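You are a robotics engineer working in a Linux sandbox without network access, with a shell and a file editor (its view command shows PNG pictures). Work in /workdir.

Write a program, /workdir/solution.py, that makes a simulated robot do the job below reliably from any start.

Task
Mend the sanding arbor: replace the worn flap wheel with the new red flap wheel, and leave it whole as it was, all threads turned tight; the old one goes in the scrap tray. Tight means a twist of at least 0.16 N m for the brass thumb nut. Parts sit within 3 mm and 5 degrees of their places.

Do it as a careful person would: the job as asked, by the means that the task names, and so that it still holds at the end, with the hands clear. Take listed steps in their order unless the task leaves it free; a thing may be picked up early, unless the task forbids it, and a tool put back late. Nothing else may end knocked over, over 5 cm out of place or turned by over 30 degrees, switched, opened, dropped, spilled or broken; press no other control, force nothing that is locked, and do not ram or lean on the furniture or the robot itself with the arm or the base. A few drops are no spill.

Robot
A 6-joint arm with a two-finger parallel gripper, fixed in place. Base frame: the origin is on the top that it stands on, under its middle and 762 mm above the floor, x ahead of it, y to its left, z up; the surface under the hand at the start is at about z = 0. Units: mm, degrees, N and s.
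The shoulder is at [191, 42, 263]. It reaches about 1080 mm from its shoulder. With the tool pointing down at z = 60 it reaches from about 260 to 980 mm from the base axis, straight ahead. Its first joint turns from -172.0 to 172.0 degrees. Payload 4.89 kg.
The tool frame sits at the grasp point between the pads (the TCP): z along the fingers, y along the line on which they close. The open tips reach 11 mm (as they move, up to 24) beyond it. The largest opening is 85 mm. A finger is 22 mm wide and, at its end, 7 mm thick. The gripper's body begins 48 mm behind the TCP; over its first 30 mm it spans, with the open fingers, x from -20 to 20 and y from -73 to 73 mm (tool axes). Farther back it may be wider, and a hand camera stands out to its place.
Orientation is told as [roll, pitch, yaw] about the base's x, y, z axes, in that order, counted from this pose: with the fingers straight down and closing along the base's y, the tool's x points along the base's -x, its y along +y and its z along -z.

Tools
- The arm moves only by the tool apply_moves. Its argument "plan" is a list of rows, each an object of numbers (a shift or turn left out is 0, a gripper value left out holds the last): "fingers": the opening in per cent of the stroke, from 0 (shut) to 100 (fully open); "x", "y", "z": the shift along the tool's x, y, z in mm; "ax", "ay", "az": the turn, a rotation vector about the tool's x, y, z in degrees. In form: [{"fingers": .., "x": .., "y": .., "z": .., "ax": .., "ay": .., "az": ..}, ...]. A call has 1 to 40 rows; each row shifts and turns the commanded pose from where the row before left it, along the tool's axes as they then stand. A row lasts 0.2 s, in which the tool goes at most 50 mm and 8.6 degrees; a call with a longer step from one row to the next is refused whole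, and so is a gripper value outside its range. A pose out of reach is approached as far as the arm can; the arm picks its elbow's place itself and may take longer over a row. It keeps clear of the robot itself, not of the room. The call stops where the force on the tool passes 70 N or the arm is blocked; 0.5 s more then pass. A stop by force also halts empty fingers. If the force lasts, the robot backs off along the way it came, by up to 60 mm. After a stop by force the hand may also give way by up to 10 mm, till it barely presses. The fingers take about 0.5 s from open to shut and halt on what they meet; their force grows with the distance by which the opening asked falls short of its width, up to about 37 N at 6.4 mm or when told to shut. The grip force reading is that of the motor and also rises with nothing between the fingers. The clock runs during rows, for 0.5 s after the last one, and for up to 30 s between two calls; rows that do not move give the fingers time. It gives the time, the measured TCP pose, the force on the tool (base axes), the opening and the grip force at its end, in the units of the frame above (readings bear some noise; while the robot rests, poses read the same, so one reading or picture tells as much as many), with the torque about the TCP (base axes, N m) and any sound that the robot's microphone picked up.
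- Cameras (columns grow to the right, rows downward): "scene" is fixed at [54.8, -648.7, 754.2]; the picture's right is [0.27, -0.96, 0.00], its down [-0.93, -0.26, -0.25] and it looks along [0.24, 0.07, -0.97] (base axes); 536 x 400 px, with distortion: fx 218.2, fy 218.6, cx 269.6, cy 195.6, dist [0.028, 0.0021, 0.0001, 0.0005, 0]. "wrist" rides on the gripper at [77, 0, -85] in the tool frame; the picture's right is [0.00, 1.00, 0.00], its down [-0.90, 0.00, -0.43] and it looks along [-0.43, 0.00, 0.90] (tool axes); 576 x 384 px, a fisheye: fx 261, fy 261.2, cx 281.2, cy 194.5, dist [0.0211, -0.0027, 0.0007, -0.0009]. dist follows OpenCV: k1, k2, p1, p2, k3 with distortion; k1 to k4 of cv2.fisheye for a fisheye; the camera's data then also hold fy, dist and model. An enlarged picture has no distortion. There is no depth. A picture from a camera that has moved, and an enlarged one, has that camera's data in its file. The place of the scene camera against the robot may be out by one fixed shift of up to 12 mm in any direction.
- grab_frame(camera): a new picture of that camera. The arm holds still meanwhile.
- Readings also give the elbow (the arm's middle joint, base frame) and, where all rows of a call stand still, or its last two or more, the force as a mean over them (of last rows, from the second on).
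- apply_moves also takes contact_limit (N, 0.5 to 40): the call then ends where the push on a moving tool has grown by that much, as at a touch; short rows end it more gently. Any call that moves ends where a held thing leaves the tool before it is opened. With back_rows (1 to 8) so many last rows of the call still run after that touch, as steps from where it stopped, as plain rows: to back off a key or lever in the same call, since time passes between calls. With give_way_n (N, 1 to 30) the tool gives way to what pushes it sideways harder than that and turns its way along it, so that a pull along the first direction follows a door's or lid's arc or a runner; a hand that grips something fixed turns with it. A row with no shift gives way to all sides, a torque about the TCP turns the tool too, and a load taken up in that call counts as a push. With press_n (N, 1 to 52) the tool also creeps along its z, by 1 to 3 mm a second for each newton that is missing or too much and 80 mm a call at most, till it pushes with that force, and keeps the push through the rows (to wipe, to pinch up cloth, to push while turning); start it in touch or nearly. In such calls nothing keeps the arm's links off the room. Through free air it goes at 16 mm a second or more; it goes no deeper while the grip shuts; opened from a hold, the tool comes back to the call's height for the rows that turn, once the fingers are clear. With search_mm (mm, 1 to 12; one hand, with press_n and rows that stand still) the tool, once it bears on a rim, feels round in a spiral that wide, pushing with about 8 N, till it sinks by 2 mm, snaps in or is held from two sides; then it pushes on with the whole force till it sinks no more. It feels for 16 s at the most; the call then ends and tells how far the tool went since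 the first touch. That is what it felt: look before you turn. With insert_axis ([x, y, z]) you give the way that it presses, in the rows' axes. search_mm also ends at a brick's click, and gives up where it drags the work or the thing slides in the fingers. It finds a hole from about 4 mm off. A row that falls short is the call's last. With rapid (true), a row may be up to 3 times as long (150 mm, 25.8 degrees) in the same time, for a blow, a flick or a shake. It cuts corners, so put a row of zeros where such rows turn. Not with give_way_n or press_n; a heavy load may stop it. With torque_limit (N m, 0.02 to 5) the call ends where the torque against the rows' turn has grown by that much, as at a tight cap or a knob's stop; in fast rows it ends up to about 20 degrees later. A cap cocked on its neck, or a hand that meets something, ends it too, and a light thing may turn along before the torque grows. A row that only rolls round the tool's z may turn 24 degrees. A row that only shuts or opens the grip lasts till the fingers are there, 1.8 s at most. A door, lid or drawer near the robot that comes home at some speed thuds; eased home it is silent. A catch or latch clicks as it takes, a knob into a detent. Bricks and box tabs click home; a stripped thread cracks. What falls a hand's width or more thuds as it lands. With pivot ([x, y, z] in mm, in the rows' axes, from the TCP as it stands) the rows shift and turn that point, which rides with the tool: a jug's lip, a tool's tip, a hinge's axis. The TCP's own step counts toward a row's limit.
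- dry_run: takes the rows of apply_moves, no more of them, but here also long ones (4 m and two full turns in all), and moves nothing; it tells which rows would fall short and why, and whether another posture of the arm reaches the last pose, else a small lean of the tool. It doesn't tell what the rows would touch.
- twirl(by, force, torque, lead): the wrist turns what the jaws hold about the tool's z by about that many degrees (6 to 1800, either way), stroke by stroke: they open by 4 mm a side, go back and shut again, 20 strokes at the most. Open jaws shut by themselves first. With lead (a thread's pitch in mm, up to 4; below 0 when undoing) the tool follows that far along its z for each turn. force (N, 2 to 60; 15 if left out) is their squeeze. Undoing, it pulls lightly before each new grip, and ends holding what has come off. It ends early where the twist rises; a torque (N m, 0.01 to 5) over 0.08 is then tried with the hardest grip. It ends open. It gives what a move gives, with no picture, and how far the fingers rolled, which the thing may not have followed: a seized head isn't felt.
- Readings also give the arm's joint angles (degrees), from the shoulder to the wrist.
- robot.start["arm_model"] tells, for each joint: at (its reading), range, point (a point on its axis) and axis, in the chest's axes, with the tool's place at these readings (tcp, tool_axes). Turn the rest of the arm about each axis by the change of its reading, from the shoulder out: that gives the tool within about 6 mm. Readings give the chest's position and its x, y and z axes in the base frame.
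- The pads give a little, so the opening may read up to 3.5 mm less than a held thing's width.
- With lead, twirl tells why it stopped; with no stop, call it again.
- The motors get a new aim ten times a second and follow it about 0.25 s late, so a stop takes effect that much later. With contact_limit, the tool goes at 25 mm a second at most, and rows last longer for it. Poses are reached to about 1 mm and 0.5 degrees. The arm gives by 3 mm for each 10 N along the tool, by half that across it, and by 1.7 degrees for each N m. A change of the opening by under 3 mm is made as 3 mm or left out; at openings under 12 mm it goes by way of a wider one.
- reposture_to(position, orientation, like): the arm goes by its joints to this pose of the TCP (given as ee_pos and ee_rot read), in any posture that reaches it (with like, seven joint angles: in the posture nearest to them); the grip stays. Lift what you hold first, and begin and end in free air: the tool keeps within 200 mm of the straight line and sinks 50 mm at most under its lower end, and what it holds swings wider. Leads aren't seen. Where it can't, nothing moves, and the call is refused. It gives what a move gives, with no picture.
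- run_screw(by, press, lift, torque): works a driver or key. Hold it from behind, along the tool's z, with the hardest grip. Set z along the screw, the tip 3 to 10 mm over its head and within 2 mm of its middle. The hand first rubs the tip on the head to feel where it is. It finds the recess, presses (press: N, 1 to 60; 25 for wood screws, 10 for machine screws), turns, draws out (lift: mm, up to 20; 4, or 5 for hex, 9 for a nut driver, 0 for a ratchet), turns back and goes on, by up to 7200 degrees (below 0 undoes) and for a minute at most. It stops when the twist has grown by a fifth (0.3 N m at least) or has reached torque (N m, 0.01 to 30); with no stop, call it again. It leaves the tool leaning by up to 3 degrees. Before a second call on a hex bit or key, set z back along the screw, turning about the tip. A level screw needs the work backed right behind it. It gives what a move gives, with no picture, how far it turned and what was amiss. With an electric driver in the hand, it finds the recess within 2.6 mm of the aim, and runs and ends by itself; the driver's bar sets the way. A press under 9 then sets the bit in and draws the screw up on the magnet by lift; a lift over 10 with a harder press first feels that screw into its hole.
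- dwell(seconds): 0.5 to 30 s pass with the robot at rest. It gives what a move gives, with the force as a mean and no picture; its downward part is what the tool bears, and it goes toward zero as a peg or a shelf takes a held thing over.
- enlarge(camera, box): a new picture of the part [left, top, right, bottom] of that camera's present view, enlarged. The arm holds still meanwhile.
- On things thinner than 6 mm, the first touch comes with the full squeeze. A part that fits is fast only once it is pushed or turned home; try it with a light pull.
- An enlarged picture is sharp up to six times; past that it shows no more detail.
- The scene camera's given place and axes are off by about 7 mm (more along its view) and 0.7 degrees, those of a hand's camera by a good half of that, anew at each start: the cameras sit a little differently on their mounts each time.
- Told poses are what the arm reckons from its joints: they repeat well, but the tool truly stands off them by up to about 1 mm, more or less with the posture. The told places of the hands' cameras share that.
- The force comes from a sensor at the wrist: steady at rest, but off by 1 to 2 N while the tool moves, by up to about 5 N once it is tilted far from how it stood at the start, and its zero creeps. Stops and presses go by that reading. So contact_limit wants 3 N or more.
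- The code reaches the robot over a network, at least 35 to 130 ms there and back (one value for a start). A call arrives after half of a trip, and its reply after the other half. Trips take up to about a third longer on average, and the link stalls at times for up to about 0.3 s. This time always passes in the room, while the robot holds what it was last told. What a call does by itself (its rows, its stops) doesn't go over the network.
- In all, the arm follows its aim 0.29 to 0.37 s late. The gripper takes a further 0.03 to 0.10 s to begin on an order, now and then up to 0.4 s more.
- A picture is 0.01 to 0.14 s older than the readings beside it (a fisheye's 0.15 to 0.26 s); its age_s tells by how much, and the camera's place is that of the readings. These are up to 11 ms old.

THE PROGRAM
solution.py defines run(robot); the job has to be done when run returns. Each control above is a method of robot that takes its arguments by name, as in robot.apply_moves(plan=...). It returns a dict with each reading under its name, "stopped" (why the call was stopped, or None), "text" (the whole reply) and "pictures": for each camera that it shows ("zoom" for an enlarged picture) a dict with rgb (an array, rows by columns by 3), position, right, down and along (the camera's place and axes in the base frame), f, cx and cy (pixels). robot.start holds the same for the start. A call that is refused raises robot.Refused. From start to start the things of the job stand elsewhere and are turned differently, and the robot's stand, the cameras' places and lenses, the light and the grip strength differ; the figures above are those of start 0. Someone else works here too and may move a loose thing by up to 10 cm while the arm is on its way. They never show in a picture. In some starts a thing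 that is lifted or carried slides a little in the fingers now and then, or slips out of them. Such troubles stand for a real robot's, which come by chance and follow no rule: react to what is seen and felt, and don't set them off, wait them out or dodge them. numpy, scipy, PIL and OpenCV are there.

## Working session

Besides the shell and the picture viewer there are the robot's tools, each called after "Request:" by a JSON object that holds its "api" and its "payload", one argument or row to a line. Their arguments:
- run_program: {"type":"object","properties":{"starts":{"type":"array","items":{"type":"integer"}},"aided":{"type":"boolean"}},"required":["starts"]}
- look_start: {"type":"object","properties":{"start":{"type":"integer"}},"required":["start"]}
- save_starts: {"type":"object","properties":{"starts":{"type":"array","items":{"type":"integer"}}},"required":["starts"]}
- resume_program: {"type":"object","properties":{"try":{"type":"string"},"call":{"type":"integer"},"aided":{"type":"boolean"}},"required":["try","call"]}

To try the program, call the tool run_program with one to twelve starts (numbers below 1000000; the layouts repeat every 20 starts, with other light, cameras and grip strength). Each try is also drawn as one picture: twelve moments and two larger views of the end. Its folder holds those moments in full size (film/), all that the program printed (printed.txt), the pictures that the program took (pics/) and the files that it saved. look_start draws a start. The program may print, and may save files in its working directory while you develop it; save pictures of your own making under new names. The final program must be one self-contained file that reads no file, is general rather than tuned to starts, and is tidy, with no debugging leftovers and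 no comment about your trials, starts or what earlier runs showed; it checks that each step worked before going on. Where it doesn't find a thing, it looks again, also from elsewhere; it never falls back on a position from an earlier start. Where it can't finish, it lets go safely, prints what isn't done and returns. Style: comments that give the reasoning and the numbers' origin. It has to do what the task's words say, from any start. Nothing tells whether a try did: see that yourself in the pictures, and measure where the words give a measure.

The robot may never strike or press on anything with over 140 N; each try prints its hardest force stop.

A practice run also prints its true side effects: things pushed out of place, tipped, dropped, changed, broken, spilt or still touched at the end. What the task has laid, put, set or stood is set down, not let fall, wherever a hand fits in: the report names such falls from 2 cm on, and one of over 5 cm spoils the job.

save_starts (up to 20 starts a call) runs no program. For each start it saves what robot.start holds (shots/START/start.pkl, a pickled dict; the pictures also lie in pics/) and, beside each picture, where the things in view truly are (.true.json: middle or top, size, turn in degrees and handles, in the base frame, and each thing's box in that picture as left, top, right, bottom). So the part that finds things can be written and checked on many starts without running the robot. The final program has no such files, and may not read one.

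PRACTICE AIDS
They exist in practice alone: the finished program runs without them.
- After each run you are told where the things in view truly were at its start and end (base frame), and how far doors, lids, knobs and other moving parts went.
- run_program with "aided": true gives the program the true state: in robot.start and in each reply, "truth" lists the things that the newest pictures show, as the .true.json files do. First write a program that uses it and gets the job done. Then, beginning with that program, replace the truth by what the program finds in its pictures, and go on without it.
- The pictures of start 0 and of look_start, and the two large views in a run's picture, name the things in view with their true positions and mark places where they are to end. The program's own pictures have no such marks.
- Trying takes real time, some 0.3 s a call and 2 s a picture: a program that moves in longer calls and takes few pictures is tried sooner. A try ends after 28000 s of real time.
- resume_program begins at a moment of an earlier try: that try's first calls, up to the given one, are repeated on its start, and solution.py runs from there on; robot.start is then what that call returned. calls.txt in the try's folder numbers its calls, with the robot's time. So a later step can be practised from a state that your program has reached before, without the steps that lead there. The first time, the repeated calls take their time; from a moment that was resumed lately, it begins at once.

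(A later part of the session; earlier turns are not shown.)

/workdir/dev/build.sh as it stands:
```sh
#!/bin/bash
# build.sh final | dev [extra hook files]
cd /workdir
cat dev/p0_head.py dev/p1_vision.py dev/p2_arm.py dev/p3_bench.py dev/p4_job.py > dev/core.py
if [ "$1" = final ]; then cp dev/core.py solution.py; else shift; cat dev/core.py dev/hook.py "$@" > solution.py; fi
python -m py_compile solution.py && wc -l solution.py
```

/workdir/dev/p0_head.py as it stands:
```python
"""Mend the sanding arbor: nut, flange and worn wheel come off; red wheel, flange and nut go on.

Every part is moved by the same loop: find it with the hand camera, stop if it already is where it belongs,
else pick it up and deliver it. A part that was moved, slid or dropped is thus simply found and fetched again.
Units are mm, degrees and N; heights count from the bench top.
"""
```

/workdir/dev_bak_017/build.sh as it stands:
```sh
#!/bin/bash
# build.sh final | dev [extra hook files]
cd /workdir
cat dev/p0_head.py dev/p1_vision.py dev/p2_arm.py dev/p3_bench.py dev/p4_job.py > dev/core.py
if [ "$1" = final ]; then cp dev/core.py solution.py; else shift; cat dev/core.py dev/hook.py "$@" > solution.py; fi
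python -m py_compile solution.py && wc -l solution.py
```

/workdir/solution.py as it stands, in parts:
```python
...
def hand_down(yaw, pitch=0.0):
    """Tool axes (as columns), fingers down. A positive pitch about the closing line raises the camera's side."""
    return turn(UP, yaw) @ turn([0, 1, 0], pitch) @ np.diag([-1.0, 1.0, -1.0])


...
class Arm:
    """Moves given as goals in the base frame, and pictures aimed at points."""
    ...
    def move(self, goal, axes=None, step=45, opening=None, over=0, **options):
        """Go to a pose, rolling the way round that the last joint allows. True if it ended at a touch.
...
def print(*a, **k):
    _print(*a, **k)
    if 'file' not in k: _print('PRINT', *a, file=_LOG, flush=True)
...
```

Request:
{"api": "run_program", "payload": {
  "starts": [23,30,61,62,64,66,67,69,72,78],
  "aided": true
}}

```text
start 23: the program ran to its end; ended at 726 s after 321 calls; force stops 0; side effects: wheel worn was dropped, not set down; wheel nut was dropped, not set down; picture: runs/018_start23/film.png
truly, at the start (base frame, mm): red flap wheel middle [298.0, -518.0, 27.0], turned -30.0 degrees; clamping flange middle [195.0, -670.0, 111.0], turned -90.0 degrees; brass thumb nut middle [195.0, -670.0, 125.0], turned -90.0 degrees; worn flap wheel middle [195.0, -670.0, 89.0], turned -90.0 degrees; scrap tray top [195.0, -875.0, 16.0], turned -90.0 degrees; blue flap wheel middle [150.0, -480.0, 27.0], turned -90.0 degrees; drill bit middle [350.0, -219.0, 65.0], turned -90.0 degrees; extraction switch middle [475.0, -352.0, 46.0], turned to 0.0 degrees (shut 0.0, open 90.0); drill bit middle [350.0, -167.0, 65.0], turned -90.0 degrees; drill power switch middle [475.0, -268.0, 46.0], turned to 0.0 degrees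 (shut 0.0, open 90.0); arbor holder middle [195.0, -670.0, 69.0], turned -90.0 degrees; drill bit middle [350.0, -141.0, 65.0], turned -90.0 degrees; flap wheel leaflet middle [493.0, -686.0, 143.0], turned -90.0 degrees; flap wheel board middle [250.0, -670.0, 15.0], turned -90.0 degrees; bit stand middle [350.0, -180.0, 20.0], turned -90.0 degrees
truly, at the end (base frame, mm): red flap wheel middle [180.0, -541.0, 35.0], turned -2.0 degrees; clamping flange middle [204.0, -554.0, 19.0], turned -90.0 degrees; brass thumb nut middle [303.0, -716.0, 20.0], turned -116.0 degrees; worn flap wheel middle [55.0, -976.0, 29.0], turned -85.0 degrees; scrap tray top [195.0, -875.0, 16.0], turned -90.0 degrees; flap wheel leaflet middle [493.0, -686.0, 143.0], turned -90.0 degrees; arbor holder middle [195.0, -669.0, 69.0], turned -90.0 degrees; flap wheel board middle [250.0, -670.0, 15.0], turned -90.0 degrees; blue flap wheel middle [150.0, -480.0, 27.0], turned -90.0 degrees; extraction switch middle [475.0, -352.0, 46.0], turned to 0.0 degrees (shut 0.0, open 90.0); drill bit middle [350.0, -219.0, 65.0], turned -90.0 degrees; drill power switch middle [475.0, -268.0, 46.0], turned to 0.0 degrees (shut 0.0, open 90.0); drill bit middle [350.0, -167.0, 65.0], turned -90.0 degrees; scrap tray middle [195.0, -875.0, 30.0], turned -90.0 degrees; bit stand middle [350.0, -180.0, 20.0], turned -90.0 degrees; drill bit middle [350.0, -141.0, 65.0], turned -90.0 degrees
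truly, parts that move: extraction switch turns from 0 (shut) to 90 (open) degrees: 0 at the start, 0 to 0 on the way, 0 at the end; drill power switch turns from 0 (shut) to 90 (open) degrees: 0 at the start, 0 to 0 on the way, 0 at the end
setback the part slipped out of the fingers
setback the part slipped out of the fingers
setback the part slipped out of the fingers
setback the red flap wheel is no longer where it was
done

start 30: the program ran to its end; ended at 593 s after 230 calls; force stops 0; side effects: wheel worn was dropped, not set down; wheel new was dropped, not set down; wheel nut was dropped, not set down; wheel flange was dropped, not set down; picture: runs/018_start30/film.png
truly, at the start (base frame, mm): red flap wheel middle [225.0, -391.0, 27.0], turned -141.0 degrees; clamping flange middle [145.0, -670.0, 111.0], turned -90.0 degrees; brass thumb nut middle [145.0, -670.0, 125.0], turned -90.0 degrees; worn flap wheel middle [145.0, -670.0, 89.0], turned -90.0 degrees; scrap tray top [145.0, -875.0, 16.0], turned -90.0 degrees; drill bit middle [300.0, -219.0, 65.0], turned -90.0 degrees; extraction switch middle [425.0, -352.0, 46.0], turned to 0.0 degrees (shut 0.0, open 90.0); drill power switch middle [425.0, -268.0, 46.0], turned to 0.0 degrees (shut 0.0, open 90.0); drill bit middle [300.0, -167.0, 65.0], turned -90.0 degrees; drill bit middle [300.0, -141.0, 65.0], turned -90.0 degrees; bit stand middle [300.0, -180.0, 20.0], turned -90.0 degrees; blue flap wheel middle [100.0, -480.0, 27.0], turned -90.0 degrees; flap wheel leaflet middle [439.0, -670.0, 143.0], turned -90.0 degrees
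truly, at the end (base frame, mm): red flap wheel middle [13.0, -655.0, 29.0], turned -96.0 degrees; clamping flange middle [-103.0, -765.0, 7.0], turned -27.0 degrees; brass thumb nut middle [137.0, -791.0, 27.0], turned 179.0 degrees; worn flap wheel middle [258.0, -665.0, 41.0], turned -89.0 degrees; scrap tray top [145.0, -877.0, 16.0], turned -90.0 degrees; arbor holder middle [145.0, -669.0, 69.0], turned -90.0 degrees; flap wheel board middle [200.0, -670.0, 15.0], turned -90.0 degrees; blue flap wheel middle [100.0, -480.0, 27.0], turned -90.0 degrees; flap wheel leaflet middle [439.0, -670.0, 143.0], turned -90.0 degrees; scrap tray middle [145.0, -877.0, 30.0], turned -90.0 degrees; extraction switch middle [425.0, -352.0, 46.0], turned to 0.0 degrees (shut 0.0, open 90.0)
truly, parts that move: extraction switch turns from 0 (shut) to 90 (open) degrees: 0 at the start, 0 to 0 on the way, 0 at the end; drill power switch turns from 0 (shut) to 90 (open) degrees: 0 at the start, 0 to 0 on the way, 0 at the end
setback the hand didn't get to its goal
done

start 61: the program ran to its end; ended at 722 s after 303 calls; force stops 0; side effects: wheel worn was dropped, not set down; wheel new was dropped, not set down; wheel flange was dropped, not set down; wheel nut was dropped, not set down; picture: runs/018_start61/film.png
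truly, at the start (base frame, mm): red flap wheel middle [255.0, -381.0, 27.0], turned 31.0 degrees; clamping flange middle [195.0, -620.0, 111.0], turned -90.0 degrees; brass thumb nut middle [195.0, -620.0, 125.0], turned -90.0 degrees; worn flap wheel middle [195.0, -620.0, 89.0], turned -90.0 degrees; scrap tray top [195.0, -825.0, 16.0], turned -90.0 degrees; arbor holder middle [195.0, -620.0, 69.0], turned -90.0 degrees; flap wheel board middle [250.0, -620.0, 15.0], turned -90.0 degrees; blue flap wheel middle [150.0, -430.0, 27.0], turned -90.0 degrees; flap wheel leaflet middle [497.0, -627.0, 143.0], turned -91.0 degrees; scrap tray middle [195.0, -825.0, 30.0], turned -90.0 degrees; plywood strip middle [557.0, -682.0, 576.0], turned -91.0 degrees
truly, at the end (base frame, mm): red flap wheel middle [196.0, -494.0, 27.0], turned -4.0 degrees; clamping flange middle [297.0, -553.0, 19.0], turned 113.0 degrees; brass thumb nut middle [72.0, -529.0, 8.0], turned 100.0 degrees; worn flap wheel middle [332.0, -590.0, 27.0], turned -145.0 degrees; scrap tray top [195.0, -825.0, 16.0], turned -90.0 degrees; flap wheel leaflet middle [498.0, -626.0, 143.0], turned -90.0 degrees; arbor holder middle [195.0, -620.0, 69.0], turned -90.0 degrees; flap wheel board middle [250.0, -620.0, 15.0], turned -90.0 degrees; blue flap wheel middle [150.0, -430.0, 27.0], turned -90.0 degrees; extraction switch middle [475.0, -302.0, 46.0], turned to 0.0 degrees (shut 0.0, open 90.0); drill power switch middle [475.0, -218.0, 46.0], turned to 0.0 degrees (shut 0.0, open 90.0); drill bit middle [350.0, -169.0, 65.0], turned -90.0 degrees; drill bit middle [350.0, -117.0, 65.0], turned -90.0 degrees; plywood strip middle [557.0, -682.0, 576.0], turned -91.0 degrees; scrap tray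 middle [195.0, -825.0, 30.0], turned -90.0 degrees; bit stand middle [350.0, -130.0, 20.0], turned -90.0 degrees
truly, parts that move: extraction switch turns from 0 (shut) to 90 (open) degrees: 0 at the start, 0 to 0 on the way, 0 at the end; drill power switch turns from 0 (shut) to 90 (open) degrees: 0 at the start, 0 to 0 on the way, 0 at the end
setback the part slipped out of the fingers
setback the red flap wheel doesn't sit in the fingers as it should
done

start 62: the program ran to its end; ended at 283 s after 51 calls; force stops 0; side effects: none; picture: runs/018_start62/film.png
truly, at the start (base frame, mm): red flap wheel middle [356.0, -620.0, 27.0], turned 122.0 degrees; clamping flange middle [245.0, -720.0, 111.0], turned -90.0 degrees; brass thumb nut middle [245.0, -720.0, 125.0], turned -90.0 degrees; worn flap wheel middle [245.0, -720.0, 89.0], turned -90.0 degrees; scrap tray top [245.0, -925.0, 16.0], turned -90.0 degrees
truly, at the end (base frame, mm): red flap wheel middle [356.0, -620.0, 27.0], turned 122.0 degrees; clamping flange middle [245.0, -720.0, 111.0], turned -91.0 degrees; brass thumb nut middle [340.0, -687.0, 20.0], turned 105.0 degrees; worn flap wheel middle [245.0, -720.0, 89.0], turned -91.0 degrees; arbor holder middle [245.0, -719.0, 69.0], turned -91.0 degrees; flap wheel board middle [300.0, -720.0, 15.0], turned -90.0 degrees; flap wheel leaflet middle [544.0, -676.0, 143.0], turned -89.0 degrees; blue flap wheel middle [200.0, -530.0, 27.0], turned -90.0 degrees; scrap tray middle [245.0, -925.0, 30.0], turned -90.0 degrees; extraction switch middle [525.0, -402.0, 46.0], turned to 0.0 degrees (shut 0.0, open 90.0)
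truly, parts that move: extraction switch turns from 0 (shut) to 90 (open) degrees: 0 at the start, 0 to 0 on the way, 0 at the end; drill power switch turns from 0 (shut) to 90 (open) degrees: 0 at the start, 0 to 0 on the way, 0 at the end
the hand didn't get to its goal. Not done: collect

start 64: the program ran to its end; ended at 390 s after 106 calls; force stops 0; side effects: wheel nut on the floor; picture: runs/018_start64/film.png
truly, at the start (base frame, mm): red flap wheel middle [316.0, -450.0, 27.0], turned 103.0 degrees; clamping flange middle [195.0, -670.0, 111.0], turned -90.0 degrees; brass thumb nut middle [195.0, -670.0, 125.0], turned -90.0 degrees; worn flap wheel middle [195.0, -670.0, 89.0], turned -90.0 degrees; scrap tray top [195.0, -875.0, 16.0], turned -90.0 degrees; blue flap wheel middle [150.0, -480.0, 27.0], turned -90.0 degrees; arbor holder middle [195.0, -670.0, 69.0], turned -90.0 degrees; flap wheel board middle [250.0, -670.0, 15.0], turned -90.0 degrees
truly, at the end (base frame, mm): red flap wheel middle [316.0, -450.0, 27.0], turned 103.0 degrees; clamping flange middle [195.0, -670.0, 111.0], turned -91.0 degrees; brass thumb nut middle [415.0, -1754.0, -747.0], turned -12.0 degrees; worn flap wheel middle [195.0, -670.0, 89.0], turned -91.0 degrees; scrap tray top [195.0, -875.0, 16.0], turned -90.0 degrees; arbor holder middle [195.0, -670.0, 69.0], turned -90.0 degrees; flap wheel board middle [250.0, -670.0, 15.0], turned -90.0 degrees; flap wheel leaflet middle [490.0, -670.0, 143.0], turned -90.0 degrees; blue flap wheel middle [150.0, -480.0, 27.0], turned -90.0 degrees; scrap tray middle [195.0, -875.0, 30.0], turned -90.0 degrees; plywood strip middle [541.0, -730.0, 576.0], turned -90.0 degrees
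truly, parts that move: extraction switch turns from 0 (shut) to 90 (open) degrees: 0 at the start, 0 to 0 on the way, 0 at the end; drill power switch turns from 0 (shut) to 90 (open) degrees: 0 at the start, 0 to 0 on the way, 0 at the end
the hand can't get there. Not done: collect

start 66: the program ran to its end; ended at 627 s after 226 calls; force stops 0; side effects: wheel nut was dropped, not set down; wheel flange was dropped, not set down; picture: runs/018_start66/film.png
truly, at the start (base frame, mm): red flap wheel middle [207.0, -554.0, 27.0], turned -88.0 degrees; clamping flange middle [195.0, -670.0, 111.0], turned -90.0 degrees; brass thumb nut middle [195.0, -670.0, 125.0], turned -90.0 degrees; worn flap wheel middle [195.0, -670.0, 89.0], turned -90.0 degrees; scrap tray top [195.0, -875.0, 16.0], turned -90.0 degrees; extraction switch middle [475.0, -352.0, 46.0], turned to 0.0 degrees (shut 0.0, open 90.0); drill power switch middle [475.0, -268.0, 46.0], turned to 0.0 degrees (shut 0.0, open 90.0); flap wheel leaflet middle [490.0, -670.0, 143.0], turned -90.0 degrees; drill bit middle [350.0, -219.0, 65.0], turned -90.0 degrees; drill bit middle [350.0, -167.0, 65.0], turned -90.0 degrees; drill bit middle [350.0, -141.0, 65.0], turned -90.0 degrees; bit stand middle [350.0, -180.0, 20.0], turned -90.0 degrees; plywood strip middle [550.0, -745.0, 576.0], turned -88.0 degrees; blue flap wheel middle [150.0, -480.0, 27.0], turned -90.0 degrees; plywood strip middle [615.0, -730.0, 576.0], turned -90.0 degrees; flap wheel board middle [250.0, -670.0, 15.0], turned -90.0 degrees
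truly, at the end (base frame, mm): red flap wheel middle [207.0, -554.0, 27.0], turned -88.0 degrees; clamping flange middle [146.0, -543.0, 19.0], turned -53.0 degrees; brass thumb nut middle [252.0, -755.0, 20.0], turned 102.0 degrees; worn flap wheel middle [175.0, -697.0, 81.0], turned -42.0 degrees; scrap tray top [195.0, -875.0, 16.0], turned -90.0 degrees; arbor holder middle [195.0, -670.0, 69.0], turned -90.0 degrees; flap wheel board middle [250.0, -670.0, 15.0], turned -90.0 degrees; scrap tray middle [195.0, -875.0, 30.0], turned -90.0 degrees; blue flap wheel middle [150.0, -480.0, 27.0], turned -90.0 degrees; flap wheel leaflet middle [490.0, -670.0, 143.0], turned -90.0 degrees
truly, parts that move: extraction switch turns from 0 (shut) to 90 (open) degrees: 0 at the start, 0 to 0 on the way, 0 at the end; drill power switch turns from 0 (shut) to 90 (open) degrees: 0 at the start, 0 to 0 on the way, 0 at the end
setback the hand didn't get to its goal
setback the worn flap wheel is no longer where it was
done

start 67: the program ran to its end; ended at 794 s after 332 calls; force stops 0; side effects: wheel new was dropped, not set down; wheel flange was dropped, not set down; wheel nut was dropped, not set down; picture: runs/018_start67/film.png
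truly, at the start (base frame, mm): red flap wheel middle [118.0, -619.0, 27.0], turned -179.0 degrees; clamping flange middle [195.0, -720.0, 111.0], turned -90.0 degrees; brass thumb nut middle [195.0, -720.0, 125.0], turned -90.0 degrees; worn flap wheel middle [195.0, -720.0, 89.0], turned -90.0 degrees; scrap tray top [195.0, -925.0, 16.0], turned -90.0 degrees; extraction switch middle [475.0, -402.0, 46.0], turned to 0.0 degrees (shut 0.0, open 90.0); drill bit middle [350.0, -269.0, 65.0], turned -90.0 degrees; drill power switch middle [475.0, -318.0, 46.0], turned to 0.0 degrees (shut 0.0, open 90.0); drill bit middle [350.0, -217.0, 65.0], turned -90.0 degrees; flap wheel leaflet middle [489.0, -720.0, 143.0], turned -90.0 degrees; drill bit middle [350.0, -191.0, 65.0], turned -90.0 degrees; bit stand middle [350.0, -230.0, 20.0], turned -90.0 degrees; blue flap wheel middle [150.0, -530.0, 27.0], turned -90.0 degrees; flap wheel board middle [250.0, -720.0, 15.0], turned -90.0 degrees; arbor holder middle [195.0, -720.0, 69.0], turned -90.0 degrees
truly, at the end (base frame, mm): red flap wheel middle [272.0, -648.0, 29.0], turned 44.0 degrees; clamping flange middle [267.0, -689.0, 19.0], turned -85.0 degrees; brass thumb nut middle [68.0, -848.0, 8.0], turned -17.0 degrees; worn flap wheel middle [230.0, -601.0, 27.0], turned -105.0 degrees; scrap tray top [192.0, -940.0, 16.0], turned -85.0 degrees; flap wheel leaflet middle [489.0, -720.0, 143.0], turned -90.0 degrees; arbor holder middle [195.0, -720.0, 69.0], turned -90.0 degrees; flap wheel board middle [250.0, -720.0, 15.0], turned -90.0 degrees; blue flap wheel middle [150.0, -530.0, 27.0], turned -90.0 degrees; extraction switch middle [475.0, -402.0, 46.0], turned to 0.0 degrees (shut 0.0, open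 90.0); scrap tray middle [192.0, -940.0, 30.0], turned -85.0 degrees; plywood strip middle [560.0, -780.0, 576.0], turned -90.0 degrees; drill power switch middle [475.0, -318.0, 46.0], turned to 0.0 degrees (shut 0.0, open 90.0); drill bit middle [350.0, -269.0, 65.0], turned -90.0 degrees
truly, parts that move: extraction switch turns from 0 (shut) to 90 (open) degrees: 0 at the start, 0 to 0 on the way, 0 at the end; drill power switch turns from 0 (shut) to 90 (open) degrees: 0 at the start, 0 to 0 on the way, 0 at the end
setback the hand didn't get to its goal
done

start 69: the program ran to its end; ended at 668 s after 265 calls; force stops 0; side effects: wheel worn was dropped, not set down; wheel new was dropped, not set down; wheel flange was dropped, not set down; picture: runs/018_start69/film.png
truly, at the start (base frame, mm): red flap wheel middle [320.0, -504.0, 27.0], turned 106.0 degrees; clamping flange middle [245.0, -620.0, 111.0], turned -90.0 degrees; brass thumb nut middle [245.0, -620.0, 125.0], turned -90.0 degrees; worn flap wheel middle [245.0, -620.0, 89.0], turned -90.0 degrees; scrap tray top [245.0, -825.0, 16.0], turned -90.0 degrees; blue flap wheel middle [200.0, -430.0, 27.0], turned -90.0 degrees; flap wheel leaflet middle [544.0, -595.0, 143.0], turned -90.0 degrees; extraction switch middle [525.0, -302.0, 46.0], turned to 0.0 degrees (shut 0.0, open 90.0); drill bit middle [400.0, -169.0, 65.0], turned -90.0 degrees; drill power switch middle [525.0, -218.0, 46.0], turned to 0.0 degrees (shut 0.0, open 90.0); arbor holder middle [245.0, -620.0, 69.0], turned -90.0 degrees; drill bit middle [400.0, -117.0, 65.0], turned -90.0 degrees; flap wheel board middle [300.0, -620.0, 15.0], turned -90.0 degrees; drill bit middle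 [400.0, -91.0, 65.0], turned -90.0 degrees
truly, at the end (base frame, mm): red flap wheel middle [237.0, -707.0, 41.0], turned -1.0 degrees; clamping flange middle [76.0, -701.0, 7.0], turned -108.0 degrees; brass thumb nut middle [301.0, -613.0, 20.0], turned -167.0 degrees; worn flap wheel middle [269.0, -579.0, 67.0], turned -104.0 degrees; scrap tray top [245.0, -825.0, 16.0], turned -90.0 degrees; flap wheel leaflet middle [544.0, -595.0, 143.0], turned -90.0 degrees; arbor holder middle [245.0, -619.0, 69.0], turned -90.0 degrees; flap wheel board middle [300.0, -620.0, 15.0], turned -90.0 degrees; scrap tray middle [245.0, -825.0, 30.0], turned -90.0 degrees; blue flap wheel middle [200.0, -430.0, 27.0], turned -90.0 degrees
truly, parts that move: extraction switch turns from 0 (shut) to 90 (open) degrees: 0 at the start, 0 to 0 on the way, 0 at the end; drill power switch turns from 0 (shut) to 90 (open) degrees: 0 at the start, 0 to 0 on the way, 0 at the end
done

start 72: the program ran to its end; ended at 463 s after 160 calls; force stops 0; side effects: none; picture: runs/018_start72/film.png
truly, at the start (base frame, mm): red flap wheel middle [3.0, -732.0, 27.0], turned 8.0 degrees; clamping flange middle [95.0, -720.0, 111.0], turned -90.0 degrees; brass thumb nut middle [95.0, -720.0, 125.0], turned -90.0 degrees; worn flap wheel middle [95.0, -720.0, 89.0], turned -90.0 degrees; scrap tray top [95.0, -925.0, 16.0], turned -90.0 degrees; blue flap wheel middle [50.0, -530.0, 27.0], turned -90.0 degrees; arbor holder middle [95.0, -720.0, 69.0], turned -90.0 degrees; flap wheel board middle [150.0, -720.0, 15.0], turned -90.0 degrees
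truly, at the end (base frame, mm): red flap wheel middle [-7.0, -735.0, 25.0], turned 11.0 degrees; clamping flange middle [-42.0, -629.0, 7.0], turned 112.0 degrees; brass thumb nut middle [308.0, -686.0, 24.0], turned 23.0 degrees; worn flap wheel middle [95.0, -720.0, 89.0], turned -90.0 degrees; scrap tray top [95.0, -925.0, 16.0], turned -90.0 degrees; blue flap wheel middle [50.0, -530.0, 27.0], turned -90.0 degrees; arbor holder middle [95.0, -720.0, 69.0], turned -90.0 degrees; flap wheel board middle [150.0, -720.0, 15.0], turned -90.0 degrees; drill bit middle [250.0, -269.0, 65.0], turned -90.0 degrees; drill bit middle [250.0, -217.0, 65.0], turned -90.0 degrees; bit stand middle [250.0, -230.0, 20.0], turned -90.0 degrees; extraction switch middle [375.0, -402.0, 46.0], turned to 0.0 degrees (shut 0.0, open 90.0); scrap tray middle [95.0, -925.0, 30.0], turned -90.0 degrees; flap wheel leaflet middle [390.0, -720.0, 143.0], turned -90.0 degrees
truly, parts that move: extraction switch turns from 0 (shut) to 90 (open) degrees: 0 at the start, 0 to 0 on the way, 0 at the end; drill power switch turns from 0 (shut) to 90 (open) degrees: 0 at the start, 0 to 0 on the way, 0 at the end
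setback the fingers met something on the way down to the brass thumb nut
the hand didn't get to its goal. Not done: collect

start 78: the program ran to its end; ended at 808 s after 332 calls; force stops 0; side effects: wheel worn was dropped, not set down; wheel nut was dropped, not set down; wheel flange was dropped, not set down; picture: runs/018_start78/film.png
truly, at the start (base frame, mm): red flap wheel middle [83.0, 552.0, 27.0], turned -122.0 degrees; clamping flange middle [265.0, 612.0, 111.0], turned 45.0 degrees; brass thumb nut middle [265.0, 612.0, 125.0], turned 45.0 degrees; worn flap wheel middle [265.0, 612.0, 89.0], turned 45.0 degrees; scrap tray top [410.0, 757.0, 16.0], turned 45.0 degrees
truly, at the end (base frame, mm): red flap wheel middle [132.0, 591.0, 27.0], turned 105.0 degrees; clamping flange middle [118.0, 667.0, 19.0], turned -99.0 degrees; brass thumb nut middle [258.0, 685.0, 20.0], turned 128.0 degrees; worn flap wheel middle [183.0, 679.0, 27.0], turned 34.0 degrees; scrap tray top [412.0, 759.0, 16.0], turned 44.0 degrees; flap wheel leaflet middle [57.0, 820.0, 143.0], turned 45.0 degrees; arbor holder middle [265.0, 611.0, 69.0], turned 45.0 degrees; flap wheel board middle [226.0, 651.0, 15.0], turned 45.0 degrees; blue flap wheel middle [163.0, 445.0, 27.0], turned 45.0 degrees; extraction switch middle [-157.0, 585.0, 46.0], turned to 0.0 degrees (shut 0.0, open 90.0); drill power switch middle [-217.0, 525.0, 46.0], turned to 0.0 degrees (shut 0.0, open 90.0); drill bit middle [-163.0, 402.0, 65.0], turned 45.0 degrees; scrap tray middle [412.0, 759.0, 30.0], turned 44.0 degrees; drill bit middle [-200.0, 366.0, 65.0], turned 45.0 degrees
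truly, parts that move: extraction switch turns from 0 (shut) to 90 (open) degrees: 0 at the start, 0 to 0 on the way, 0 at the end; drill power switch turns from 0 (shut) to 90 (open) degrees: 0 at the start, 0 to 0 on the way, 0 at the end
setback the hand didn't get to its goal
done
```

```bash
cd /workdir && for d in runs/018*; do echo "=== $d"; grep -E "CAL" $d/log.txt | cut -c1-120; grep -E "FIT _sample" $d/log.txt | sed 's/FIT _sample<_collect//; s/\[[0-9, ]*\] mid/mid/' | cut -c1-150; grep -B2 -E "PRINT.*(goal|met)" $d/log.txt | cut -c1-200; done
```

```text
=== runs/018_start23
    CAL [-0.35 2.27 -2.20 0.04 -0.00 -0.24] [195.2 -669.4 117.6] 0.64 miss 0.22 TRUE [195 -670 125] y-90 t0
     brass thumb nut mid [161.1 -579.5 19.6] axis [-0.0 0.0] t0.0 score 0.45 TRUE [161 -581 20] y59 t0 3.0s
     brass thumb nut mid [198.5 -759.6 19.4] axis [-0.0 -0.0] t0.0 score 0.56 TRUE [199 -761 20] y155 t0 3.2s
     brass thumb nut mid [295.8 -714.3 19.5] axis [-0.0 -0.0] t0.0 score 0.43 TRUE [296 -715 20] y-110 t0 2.5s
     clamping flange mid [195.2 -669.0 110.4] axis [-0.0 -0.0] t0.0 score 0.51 TRUE [195 -670 111] y-90 t0 2.6s
     clamping flange mid [195.2 -668.5 110.7] axis [0.0 -0.0] t0.0 score 0.55 TRUE [195 -669 111] y-90 t0 2.5s
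     clamping flange mid [195.3 -668.7 110.5] axis [-0.0 -0.0] t0.0 score 0.56 TRUE [195 -670 111] y-90 t0 2.5s
     worn flap wheel mid [278.2 -725.2 37.8] axis [22.9 7.6] t155.1 score 0.51 TRUE [278 -726 38] y177 t155 2.8s
     worn flap wheel mid [50.0 -974.3 31.4] axis [-56.1 -4.9] t79.6 score 0.08 TRUE [55 -976 29] y-85 t90 2.8s
     red flap wheel mid [308.3 -457.4 26.9] axis [-0.0 0.0] t0.0 score 0.48 TRUE [308 -458 27] y-30 t0 2.9s
     red flap wheel mid [180.2 -539.7 35.3] axis [16.1 -6.8] t162.3 score 0.42 TRUE [180 -541 35] y-2 t162 2.6s
=== runs/018_start30
    CAL [0.30 6.32 5.84 0.01 -0.13 -0.26] [144.7 -669.4 117.6] 0.66 miss 0.21 TRUE [145 -670 125] y-90 t0
     brass thumb nut mid [245.9 -625.8 20.1] axis [-0.0 -0.0] t0.0 score 0.57 TRUE [246 -627 20] y75 t0 2.5s
     brass thumb nut mid [134.3 -795.0 28.5] axis [43.9 -27.5] t115.4 score 0.00 TRUE [137 -791 27] y179 t90 2.3s
     clamping flange mid [-95.1 -769.5 18.4] axis [0.0 0.0] t0.0 score 0.00 TRUE [-103 -765 7] y-27 t180 2.3s
     worn flap wheel mid [254.8 -672.1 28.1] axis [-0.0 0.0] t180.0 score 0.45 TRUE [255 -673 27] y-85 t180 2.8s
     worn flap wheel mid [255.8 -664.4 42.6] axis [57.3 -0.4] t90.0 score 0.32 TRUE [258 -665 41] y-89 t90 2.7s
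     red flap wheel mid [12.4 -653.8 30.1] axis [-57.2 2.8] t90.0 score 0.17 TRUE [13 -655 29] y-96 t90 2.0s
     red flap wheel mid [20.7 -647.2 40.1] axis [0.0 0.0] t0.0 score 0.00 TRUE [13 -655 29] y-96 t90 2.0s
212 565.1 apply plan_grip<pick [72.2 -654.3 189.6] [0.2 -0.2 0.2] F [0.8 0.1 0.9] Mz -0.01 w 85.0     
214 566.6 apply reach_for<pick [16.4 -653.8 180.7] [-0.3 -17.5 0.3] F [1.3 -1.4 2.1] Mz 0.09 w 76.0     
PRINT setback the hand didn't get to its goal
=== runs/018_start61
    CAL [-4.65 1.52 0.34 -0.05 0.73 -0.15] [194.2 -620.6 117.6] 0.66 miss 0.27 TRUE [195 -620 125] y-90 t0
     brass thumb nut mid [410.0 -725.2 11.2] axis [20.1 -0.4] t20.6 score 0.52 TRUE [411 -725 12] y151 t21 2.6s
     brass thumb nut mid [79.5 -534.1 15.5] axis [0.0 0.0] t0.0 score 0.00 TRUE [72 -529 8] y100 t0 2.2s
     clamping flange mid [207.3 -632.3 120.4] axis [25.7 -27.1] t40.8 score 0.44 TRUE [208 -632 121] y-120 t41 2.3s
     clamping flange mid [212.5 -637.0 110.4] axis [-0.0 -0.0] t0.0 score 0.49 TRUE [213 -636 111] y-106 t0 2.6s
     clamping flange mid [296.4 -554.2 18.2] axis [-0.0 -0.0] t0.0 score 0.51 TRUE [297 -554 19] y113 t0 2.8s
     worn flap wheel mid [289.8 -601.5 26.9] axis [-0.0 0.0] t0.0 score 0.49 TRUE [290 -601 27] y89 t0 2.7s
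     worn flap wheel mid [331.2 -590.6 27.1] axis [-0.0 0.0] t0.0 score 0.50 TRUE [332 -590 27] y-145 t0 2.8s
     red flap wheel mid [271.3 -633.9 41.2] axis [-57.3 -0.5] t90.0 score 0.26 TRUE [273 -633 41] y90 t90 2.4s
     red flap wheel mid [195.4 -494.4 27.1] axis [-0.0 -0.0] t0.0 score 0.54 TRUE [196 -494 27] y-4 t0 2.7s
=== runs/018_start62
    CAL [-0.86 0.68 1.16 -0.17 -0.34 0.10] [245.4 -719.9 117.6] 0.70 miss 0.20 TRUE [245 -720 125] y-90 t0
50 279.8 apply _toss<_collect [349.0 -686.9 187.4] [0.0 72.0 -179.4] F [0.5 -1.2 1.1] Mz 0.18 w 44.1     
51 283.1 apply survey<_truth_of [311.0 -695.7 240.8] [0.5 44.8 -112.1] F [1.2 0.0 1.3] Mz 0.17 w 85.0     
PRINT the hand didn't get to its goal. Not done: collect
=== runs/018_start64
    CAL [1.05 6.56 6.30 -0.09 0.40 -0.46] [195.5 -669.9 117.6] 0.67 miss 0.30 TRUE [195 -670 125] y-90 t0
     brass thumb nut mid [80.2 -795.1 8.7] axis [-0.0 -0.0] t0.0 score 0.51 TRUE [80 -795 8] y8 t0 2.4s
     brass thumb nut mid [301.9 -659.4 27.6] axis [-57.3 -0.4] t90.0 score 0.46 TRUE [302 -659 27] y-90 t90 2.8s
=== runs/018_start66
    CAL [-3.57 -2.66 5.09 -0.25 -0.39 -0.01] [195.9 -670.3 117.6] 0.71 miss 0.22 TRUE [195 -670 125] y-90 t0
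     brass thumb nut mid [296.8 -584.8 26.5] axis [-57.3 0.5] t90.0 score 0.49 TRUE [296 -584 27] y90 t90 3.1s
     brass thumb nut mid [285.7 -692.6 19.0] axis [-0.0 0.0] t0.0 score 0.58 TRUE [285 -692 20] y-84 t0 2.7s
     brass thumb nut mid [252.7 -755.8 19.5] axis [0.0 0.0] t0.0 score 0.58 TRUE [252 -755 20] y102 t0 2.7s
     clamping flange mid [299.0 -606.3 18.0] axis [-0.0 0.0] t0.0 score 0.65 TRUE [298 -606 19] y91 t0 2.7s
     clamping flange mid [146.6 -543.4 17.9] axis [-0.0 0.0] t180.0 score 0.55 TRUE [146 -543 19] y-53 t180 2.5s
     clamping flange mid [146.7 -543.2 17.8] axis [-0.0 -0.0] t180.0 score 0.61 TRUE [146 -543 19] y-53 t180 2.6s
     worn flap wheel mid [173.9 -691.2 91.9] axis [0.0 0.0] t0.0 score 0.00 TRUE [175 -697 81] y-42 t90 2.0s
174 540.3 apply plan_grip<pick [206.6 -544.0 190.7] [0.1 0.3 0.0] F [0.6 -0.2 0.1] Mz 0.05 w 85.0     
176 542.6 apply reach_for<pick [147.9 -543.8 181.5] [-0.2 -33.5 0.3] F [0.8 -1.8 -0.9] Mz 0.16 w 53.8     
PRINT setback the hand didn't get to its goal
=== runs/018_start67
    CAL [3.50 1.47 2.02 -0.60 0.07 0.45] [195.4 -719.9 117.6] 0.71 miss 0.17 TRUE [195 -720 125] y-90 t0
     brass thumb nut mid [103.9 -766.5 19.5] axis [-0.0 0.0] t0.0 score 0.55 TRUE [103 -767 20] y-54 t0 2.8s
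     brass thumb nut mid [189.8 -818.4 19.1] axis [0.0 -0.0] t180.0 score 0.56 TRUE [189 -819 20] y14 t180 2.9s
     brass thumb nut mid [71.7 -842.1 7.6] axis [-0.0 -0.0] t180.0 score 0.47 TRUE [71 -842 8] y-27 t180 2.4s
     clamping flange mid [334.9 -658.5 18.7] axis [-0.0 -0.0] t0.0 score 0.64 TRUE [334 -659 19] y117 t0 2.6s
     clamping flange mid [273.5 -852.1 19.0] axis [-0.0 -0.0] t0.0 score 0.61 TRUE [273 -852 19] y32 t0 2.7s
     clamping flange mid [267.9 -688.9 18.3] axis [-0.0 -0.0] t0.0 score 0.60 TRUE [267 -689 19] y-85 t0 2.6s
     worn flap wheel mid [77.9 -803.7 22.1] axis [-13.8 0.1] t14.0 score 0.42 TRUE [77 -804 22] y-105 t14 2.3s
     worn flap wheel mid [231.3 -601.3 26.9] axis [0.0 -0.0] t0.0 score 0.55 TRUE [230 -601 27] y-105 t0 2.6s
     red flap wheel mid [114.2 -676.6 40.6] axis [-57.3 -0.9] t90.0 score 0.27 TRUE [115 -677 41] y-91 t90 2.0s
     red flap wheel mid [273.4 -648.0 29.7] axis [1.2 4.2] t4.4 score 0.48 TRUE [272 -648 29] y44 t4 2.5s
    FIT measure_in_hand<pick worn flap wheel [244] mid [77.7 -803.4 36.6] axis [-15.8 0.0] t16.1 score 0.57 TRUE [77 -803 37] y-104 t15 0.1s
245 632.9 apply _toss<_collect [170.9 -787.0 180.5] [-0.5 25.3 -79.9] F [-0.6 0.7 0.7] Mz -0.04 w 57.1     
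PRINT setback the hand didn't get to its goal
=== runs/018_start69
    CAL [0.74 -0.33 7.28 -0.30 0.49 0.17] [245.9 -619.8 117.6] 0.71 miss 0.17 TRUE [245 -620 125] y-90 t0
     brass thumb nut mid [300.7 -606.8 26.3] axis [0.0 0.0] t0.0 score 0.00 TRUE [301 -613 20] y-167 t180 1.7s
     clamping flange mid [354.8 -564.7 18.8] axis [-0.0 -0.0] t0.0 score 0.66 TRUE [354 -565 19] y64 t0 2.6s
     clamping flange mid [386.7 -615.2 18.3] axis [-0.0 0.0] t0.0 score 0.63 TRUE [386 -615 19] y-80 t0 2.8s
     clamping flange mid [77.5 -700.5 6.2] axis [-0.0 -0.0] t180.0 score 0.56 TRUE [76 -701 7] y-108 t180 2.4s
     worn flap wheel mid [98.2 -612.0 15.4] axis [0.0 0.0] t0.0 score 0.51 TRUE [97 -612 15] y-145 t0 2.7s
     worn flap wheel mid [271.5 -578.6 66.9] axis [-0.0 0.0] t0.0 score 0.45 TRUE [270 -579 67] y-105 t0 2.8s
     red flap wheel mid [330.9 -555.2 26.8] axis [0.0 0.0] t0.0 score 0.53 TRUE [330 -555 27] y-108 t0 2.7s
     red flap wheel mid [237.4 -713.8 52.9] axis [0.0 0.0] t0.0 score 0.00 TRUE [237 -707 41] y-1 t90 2.0s
=== runs/018_start72
    CAL [2.54 0.19 -8.26 -0.24 -0.00 -0.26] [94.5 -720.4 117.6] 0.61 miss 0.15 TRUE [95 -720 125] y-90 t0
     brass thumb nut mid [38.3 -681.6 19.6] axis [0.0 0.0] t0.0 score 0.44 TRUE [39 -681 20] y-21 t0 2.7s
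     brass thumb nut mid [38.3 -681.5 19.6] axis [-0.0 -0.0] t0.0 score 0.50 TRUE [39 -681 20] y-21 t0 2.9s
     brass thumb nut mid [307.7 -686.3 24.4] axis [1.9 56.6] t81.4 score 0.39 TRUE [308 -686 24] y27 t81 3.1s
     clamping flange mid [172.5 -728.3 18.5] axis [-0.0 -0.0] t0.0 score 0.42 TRUE [173 -728 19] y-91 t0 2.7s
63 297.2 apply reach_for<pick [38.6 -681.9 71.7] [0.0 -0.1 -30.3] F [0.1 0.3 0.1] Mz 0.0 w 48.1     
64 298.8 apply reach_for<pick [38.5 -681.0 57.3] [-0.1 -0.1 -30.3] F [0.7 0.1 1.1] Mz 0.0 w 48.1 contact_limit=6   stopped in row 3: the force on the tool changed by as much as was asked 
PRINT setback the fingers met something on the way down to the brass thumb nut
--
158 461.9 apply _sample<_collect [-0.2 -507.7 190.0] [0.1 -0.2 -0.7] F [-0.3 0.2 0.3] Mz -0.01 w 85.1     
160 462.8 apply _sample<_collect [-16.6 -526.2 190.1] [0.2 -0.2 -0.7] F [-0.2 0.3 0.2] Mz -0.02 w 85.1     
PRINT the hand didn't get to its goal. Not done: collect
=== runs/018_start78
    CAL [2.00 0.90 -4.79 -0.04 -0.11 0.02] [264.8 612.4 117.6] 0.71 miss 0.18 TRUE [265 612 125] y45 t0
     brass thumb nut mid [181.6 645.8 19.7] axis [0.0 0.0] t180.0 score 0.55 TRUE [182 645 20] y39 t180 2.5s
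     brass thumb nut mid [136.7 628.1 19.5] axis [-0.0 -0.0] t0.0 score 0.61 TRUE [137 627 20] y132 t0 2.5s
     brass thumb nut mid [257.5 685.9 19.6] axis [-0.0 -0.0] t0.0 score 0.53 TRUE [258 685 20] y128 t0 2.7s
     clamping flange mid [152.0 676.6 18.3] axis [0.0 -0.0] t0.0 score 0.53 TRUE [153 676 19] y-137 t0 2.7s
     clamping flange mid [168.7 683.7 18.6] axis [0.0 -0.0] t0.0 score 0.64 TRUE [169 683 19] y40 t0 2.5s
     clamping flange mid [117.3 667.6 18.5] axis [0.0 -0.0] t0.0 score 0.60 TRUE [118 667 19] y-99 t0 2.5s
     worn flap wheel mid [151.8 621.8 41.5] axis [46.5 -33.2] t86.3 score 0.11 TRUE [152 625 41] y-134 t90 2.1s
     worn flap wheel mid [182.5 679.7 27.3] axis [-0.0 -0.0] t0.0 score 0.55 TRUE [183 679 27] y34 t0 2.6s
     red flap wheel mid [305.9 726.2 42.9] axis [-24.6 -27.6] t40.2 score 0.40 TRUE [307 726 43] y-129 t42 2.3s
     red flap wheel mid [131.9 591.5 27.1] axis [-0.0 -0.0] t0.0 score 0.60 TRUE [132 591 27] y105 t0 2.5s
307 765.2 apply _toss<_collect [252.8 705.8 184.8] [-0.5 43.6 97.5] F [1.1 -1.7 -0.1] Mz -0.14 w 56.4     
308 766.3 apply _toss<_collect [252.9 706.2 184.9] [-0.5 43.5 97.6] F [1.1 -1.6 -0.0] Mz -0.14 w 56.4     
PRINT setback the hand didn't get to its goal
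```

```bash
cd /workdir && tail -8 runs/018_start72/log.txt | cut -c1-200; tail -5 runs/018_start72/calls.txt; sed -n '/^50 /,/^52 /p' runs/018_start62/log.txt | cut -c1-200; ls runs/018_start72 | grep -v png; grep -n -A12 "^174 " runs/018_start66/log.txt | cut -c1-200;  grep -n -B8 -A6 "^64 " runs/018_start72/log.txt | cut -c1-200
```

```text
150 445.0 apply _toss<_collect [87.4 -714.9 174.9] [0.1 -0.2 -25.3] F [0.2 0.1 -0.1] Mz -0.01 w 36.6     
151 447.2 apply _toss<_collect [87.4 -714.9 174.8] [0.1 -0.2 -25.3] F [0.2 0.1 -0.1] Mz -0.01 w 36.6     
152 449.1 apply survey<_truth_of [98.3 -721.5 330.6] [0.0 0.2 -0.2] F [-0.2 0.7 0.6] Mz -0.02 w 85.1     
154 450.4 apply survey<_sample [98.3 -721.7 329.4] [0.0 0.2 -0.2] F [-0.2 0.2 0.1] Mz -0.01 w 85.1     
156 456.1 apply survey<_sample [116.9 -722.3 329.5] [0.3 0.0 179.4] F [-0.1 0.2 0.2] Mz -0.02 w 85.1     
158 461.9 apply _sample<_collect [-0.2 -507.7 190.0] [0.1 -0.2 -0.7] F [-0.3 0.2 0.3] Mz -0.01 w 85.1     
160 462.8 apply _sample<_collect [-16.6 -526.2 190.1] [0.2 -0.2 -0.7] F [-0.2 0.3 0.2] Mz -0.02 w 85.1     
PRINT the hand didn't get to its goal. Not done: collect
156 456.1 s apply_moves
157 456.2 s grab_frame
158 461.9 s apply_moves
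159 462.0 s enlarge
160 462.8 s apply_moves
50 279.8 apply _toss<_collect [349.0 -686.9 187.4] [0.0 72.0 -179.4] F [0.5 -1.2 1.1] Mz 0.18 w 44.1     
51 283.1 apply survey<_truth_of [311.0 -695.7 240.8] [0.5 44.8 -112.1] F [1.2 0.0 1.3] Mz 0.17 w 85.0     
PRINT the hand didn't get to its goal. Not done: collect
calls.txt
data.pkl
film
fits.pkl
log.txt
pics
printed.txt
solution.py
133:174 540.3 apply plan_grip<pick [206.6 -544.0 190.7] [0.1 0.3 0.0] F [0.6 -0.2 0.1] Mz 0.05 w 85.0     
134-176 542.6 apply reach_for<pick [147.9 -543.8 181.5] [-0.2 -33.5 0.3] F [0.8 -1.8 -0.9] Mz 0.16 w 53.8     
135-PRINT setback the hand didn't get to its goal
136-177 544.2 apply open<_collect [148.1 -543.9 181.5] [-0.2 -33.5 0.3] F [0.8 -1.6 -0.9] Mz 0.16 w 60.1     
137-178 546.4 apply survey<_truth_of [200.4 -663.6 329.8] [0.2 0.1 0.1] F [0.4 -0.5 0.4] Mz 0.0 w 85.0     
138-180 547.9 apply survey<_sample [199.9 -664.4 329.9] [0.2 0.1 0.1] F [0.8 0.0 0.1] Mz -0.01 w 85.0     
139-182 553.8 apply survey<_sample [219.9 -664.2 329.5] [0.4 0.0 179.9] F [0.7 -0.5 -0.3] Mz 0.02 w 85.0     
140-184 559.8 apply _sample<_collect [186.9 -432.3 190.8] [0.2 -0.1 -0.3] F [0.7 -0.6 -0.2] Mz 0.03 w 85.0     
141-186 561.9 apply _sample<_collect [84.7 -546.4 190.0] [-0.1 0.0 0.2] F [0.6 -1.3 0.1] Mz 0.0 w 85.0     
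142-188 564.0 apply _sample<_collect [185.9 -660.5 189.3] [-0.1 0.0 0.2] F [1.2 -0.8 -0.2] Mz 0.04 w 85.0     
143-190 566.1 apply _sample<_collect [300.5 -547.9 190.7] [0.2 -0.1 -0.3] F [0.9 -0.1 0.2] Mz 0.01 w 85.0     
144-    FIT _sample<_collect clamping flange [185, 187, 189, 191] mid [146.7 -543.2 17.8] axis [-0.0 -0.0] t180.0 score 0.61 TRUE [146 -543 19] y-53 t180 2.6s
145-192 570.5 apply inspect<locate [244.8 -587.2 190.4] [-0.3 0.1 0.2] F [0.3 -0.3 0.7] Mz 0.02 w 85.0     
38-54 281.7 apply _sample<_collect [85.4 -789.5 189.2] [0.1 0.0 -0.4] F [0.1 -0.1 -0.2] Mz 0.0 w 84.7     
39-56 283.6 apply _sample<_collect [198.5 -676.3 191.0] [-0.1 0.0 -0.4] F [-0.1 0.7 0.1] Mz 0.0 w 84.7     
40-    FIT _sample<_collect brass thumb nut [51, 53, 55, 57] mid [38.3 -681.6 19.6] axis [0.0 0.0] t0.0 score 0.44 TRUE [39 -681 20] y-21 t0 2.7s
41-58 288.1 apply plan_grip<pick [97.9 -682.7 190.1] [0.0 0.0 -0.4] F [-0.1 0.4 0.2] Mz 0.0 w 84.7     
42-60 290.3 apply reach_for<pick [37.9 -681.3 180.0] [0.0 -0.1 -30.3] F [0.1 0.2 0.1] Mz 0.0 w 48.1     
43-61 295.7 apply reach_for<pick [38.5 -681.9 71.7] [0.0 -0.1 -30.8] F [0.1 0.2 0.1] Mz 0.0 w 48.1 contact_limit=8    
44-    FIT confirm<reach_for brass thumb nut [62] mid [38.7 -681.6 19.6] axis [-0.0 0.0] t0.0 score 0.58 TRUE [39 -681 20] y-21 t0 0.2s
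45-63 297.2 apply reach_for<pick [38.6 -681.9 71.7] [0.0 -0.1 -30.3] F [0.1 0.3 0.1] Mz 0.0 w 48.1     
46:64 298.8 apply reach_for<pick [38.5 -681.0 57.3] [-0.1 -0.1 -30.3] F [0.7 0.1 1.1] Mz 0.0 w 48.1 contact_limit=6   stopped in row 3: the force on the tool changed by as much as was asked 
47-PRINT setback the fingers met something on the way down to the brass thumb nut
48-65 300.3 apply open<_collect [38.5 -681.0 57.4] [-0.1 -0.1 -30.3] F [0.3 0.0 0.3] Mz 0.0 w 59.9     
49-66 301.9 apply _collect<run [39.5 -681.3 174.8] [0.2 0.0 -30.8] F [0.2 0.4 0.2] Mz -0.02 w 59.9     
50-67 303.8 apply survey<_truth_of [98.6 -721.3 329.7] [-0.1 0.2 -0.5] F [0.2 0.4 0.5] Mz -0.01 w 84.7     
51-69 305.1 apply survey<_sample [97.3 -722.2 330.4] [-0.1 0.2 -0.6] F [-0.0 0.1 -0.2] Mz -0.02 w 84.7     
52-71 310.8 apply survey<_sample [117.3 -721.4 329.6] [-0.2 0.4 179.9] F [-0.0 0.2 0.0] Mz -0.02 w 84.7     
```

```bash
cd /workdir && cat > dev/h_t1.py <<'EOF'

def run(robot):
    arm = Arm(robot)
    real = robot.apply_moves
    class R:
        start = robot.start
        def apply_moves(s, **kw):
            r = real(**kw); s.last = r; s.plan = kw['plan']; return r
    arm.robot = R()
    def go(p, axes, **o):
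        try: arm.move(np.array(p, float), axes, **o); print('ok', arm.tcp, arm.joints)
        except Setback as e: print('FAIL', p, len(arm.robot.plan), arm.robot.last['text'][:700].replace('\n', ' | '))
    go([0, -507, 330], hand_down(0))
    go([0, -507, 190], hand_down(0))
    go([-130, -630, 190], hand_down(0))
    go([206, -544, 330], hand_down(0))
    go([206, -544, 190], hand_down(0))
    go([135, -544, 180], hand_down(0, -40))
    go([349, -687, 330], hand_down(0))
    go([349, -687, 330], hand_down(180))
    go([349, -687, 187], hand_down(180, 72))
    go([250, -720, 330], hand_down(0))
EOF
dev/build.sh final; cat dev/h_t1.py >> solution.py
```

```text
1279 solution.py
```

Request:
{"api": "run_program", "payload": {
  "starts": [72],
  "aided": true
}}

```text
start 72: the program ran to its end; ended at 24 s after 10 calls; force stops 0; side effects: none; picture: runs/019_start72/film.png
truly, at the start (base frame, mm): red flap wheel middle [3.0, -732.0, 27.0], turned 8.0 degrees; clamping flange middle [95.0, -720.0, 111.0], turned -90.0 degrees; brass thumb nut middle [95.0, -720.0, 125.0], turned -90.0 degrees; worn flap wheel middle [95.0, -720.0, 89.0], turned -90.0 degrees; scrap tray top [95.0, -925.0, 16.0], turned -90.0 degrees; blue flap wheel middle [50.0, -530.0, 27.0], turned -90.0 degrees; arbor holder middle [95.0, -720.0, 69.0], turned -90.0 degrees; flap wheel board middle [150.0, -720.0, 15.0], turned -90.0 degrees
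truly, at the end (base frame, mm): red flap wheel middle [3.0, -732.0, 27.0], turned 8.0 degrees; clamping flange middle [95.0, -720.0, 111.0], turned -90.0 degrees; brass thumb nut middle [95.0, -720.0, 125.0], turned -90.0 degrees; worn flap wheel middle [95.0, -720.0, 89.0], turned -90.0 degrees; scrap tray top [95.0, -925.0, 16.0], turned -90.0 degrees; flap wheel leaflet middle [389.0, -720.0, 143.0], turned -90.0 degrees; flap wheel board middle [150.0, -720.0, 15.0], turned -90.0 degrees; arbor holder middle [95.0, -720.0, 69.0], turned -90.0 degrees; extraction switch middle [375.0, -402.0, 46.0], turned to 0.0 degrees (shut 0.0, open 90.0); blue flap wheel middle [50.0, -530.0, 27.0], turned -90.0 degrees; scrap tray middle [95.0, -925.0, 30.0], turned -90.0 degrees; drill power switch middle [375.0, -318.0, 46.0], turned to 0.0 degrees (shut 0.0, open 90.0)
truly, parts that move: extraction switch turns from 0 (shut) to 90 (open) degrees: 0 at the start, 0 to 0 on the way, 0 at the end; drill power switch turns from 0 (shut) to 90 (open) degrees: 0 at the start, 0 to 0 on the way, 0 at the end
ok [ 2.000e-01 -5.074e+02  3.298e+02] [-111.9    2.5    0.   104.7  107.2   90.  -111.9]
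ok [  -0.  -506.8  190. ] [-112.    11.9    0.   117.1  129.1   90.  -111.9]
FAIL [-130, -630, 190] 6 t: 4.2 | ee_pos: [-18.9, -525.1, 189.9] | ee_rot: [0.1, -0.1, -0.1] | ft_force: [0.3, 0.9, 0.0] | moment: [-0.13, 0.06, -0.01] | gripper_width: 85.1 | gripper_force: 0.0 | joint angles: [-113.2, 14.5, 0.0, 113.8, 128.1, 90.0, -113.1] | elbow: [24.9, -100.1, 675.0] | out of reach, approached as far as the arm can: row 1 (row 1: the arm would meet the robot's body; short by 18.0 mm and 0.0 degrees) | joints allow a turn about the tool's z of: [280.0, -60.0] | chest position: [0.1, -0.0, 263.2] | chest axes: [[1.0, 0.0, 0.0], [0.0, 1.0, 0.0], [0.0, 0.0, 1.0]]
ok [ 205.8 -541.9  329.5] [-88.7   9.3   0.   97.2 106.7  90.1 -89.1]
ok [ 205.5 -544.3  189.4] [-88.7  18.3   0.  108.5 126.9  90.1 -88.6]
FAIL [135, -544, 180] 8 t: 10.1 | ee_pos: [147.2, -544.4, 181.8] | ee_rot: [0.1, -33.1, 0.0] | ft_force: [-0.1, -0.7, 0.9] | moment: [0.09, 0.05, 0.09] | gripper_width: 85.1 | gripper_force: 0.2 | joint angles: [-108.9, 19.0, 0.0, 112.5, 119.4, 58.9, -112.3] | elbow: [22.1, -132.9, 665.0] | out of reach, approached as far as the arm can: row 6 (row 6: the arm would meet the robot's body; short by 12.0 mm and 7.0 degrees) | joints allow a turn about the tool's z of: [280.0, -60.0] | chest position: [0.1, -0.0, 263.2] | chest axes: [[1.0, -0.0001, 0.0], [0.0001, 1.0, 0.0], [0.0, 0.0, 1.0]]
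ok [ 348.7 -687.2  331.2] [-77.7  34.8   0.   60.9  95.7  89.8 -77.6]
ok [ 348.3 -687.1  329.1] [-77.6  35.    0.   60.7  95.5  89.9 102.2]
ok [ 349.2 -687.5  186.2] [-96.3  44.8   0.   89.4 116.2  18.8  70.8]
FAIL [250, -720, 330] 34 t: 24.4 | ee_pos: [313.4, -697.8, 237.5] | ee_rot: [0.3, 45.8, -115.1] | ft_force: [0.6, 0.8, 1.3] | moment: [-0.14, 0.11, 0.02] | gripper_width: 85.1 | gripper_force: 0.0 | joint angles: [-87.0, 72.1, 0.0, 6.1, 36.1, 70.0, 20.5] | elbow: [88.0, -403.9, 393.0] | out of reach, approached as far as the arm can: row 12 (row 12: joint 3 at its end (1 is at the shoulder); short by 3.0 mm and 3.0 degrees) | joints allow a turn about the tool's z of: [150.0, -190.0] | chest position: [0.1, -0.0, 263.2] | chest axes: [[1.0, 0.0, 0.0], [0.0, 1.0, 0.0], [0.0, 0.0, 1.0]]
```

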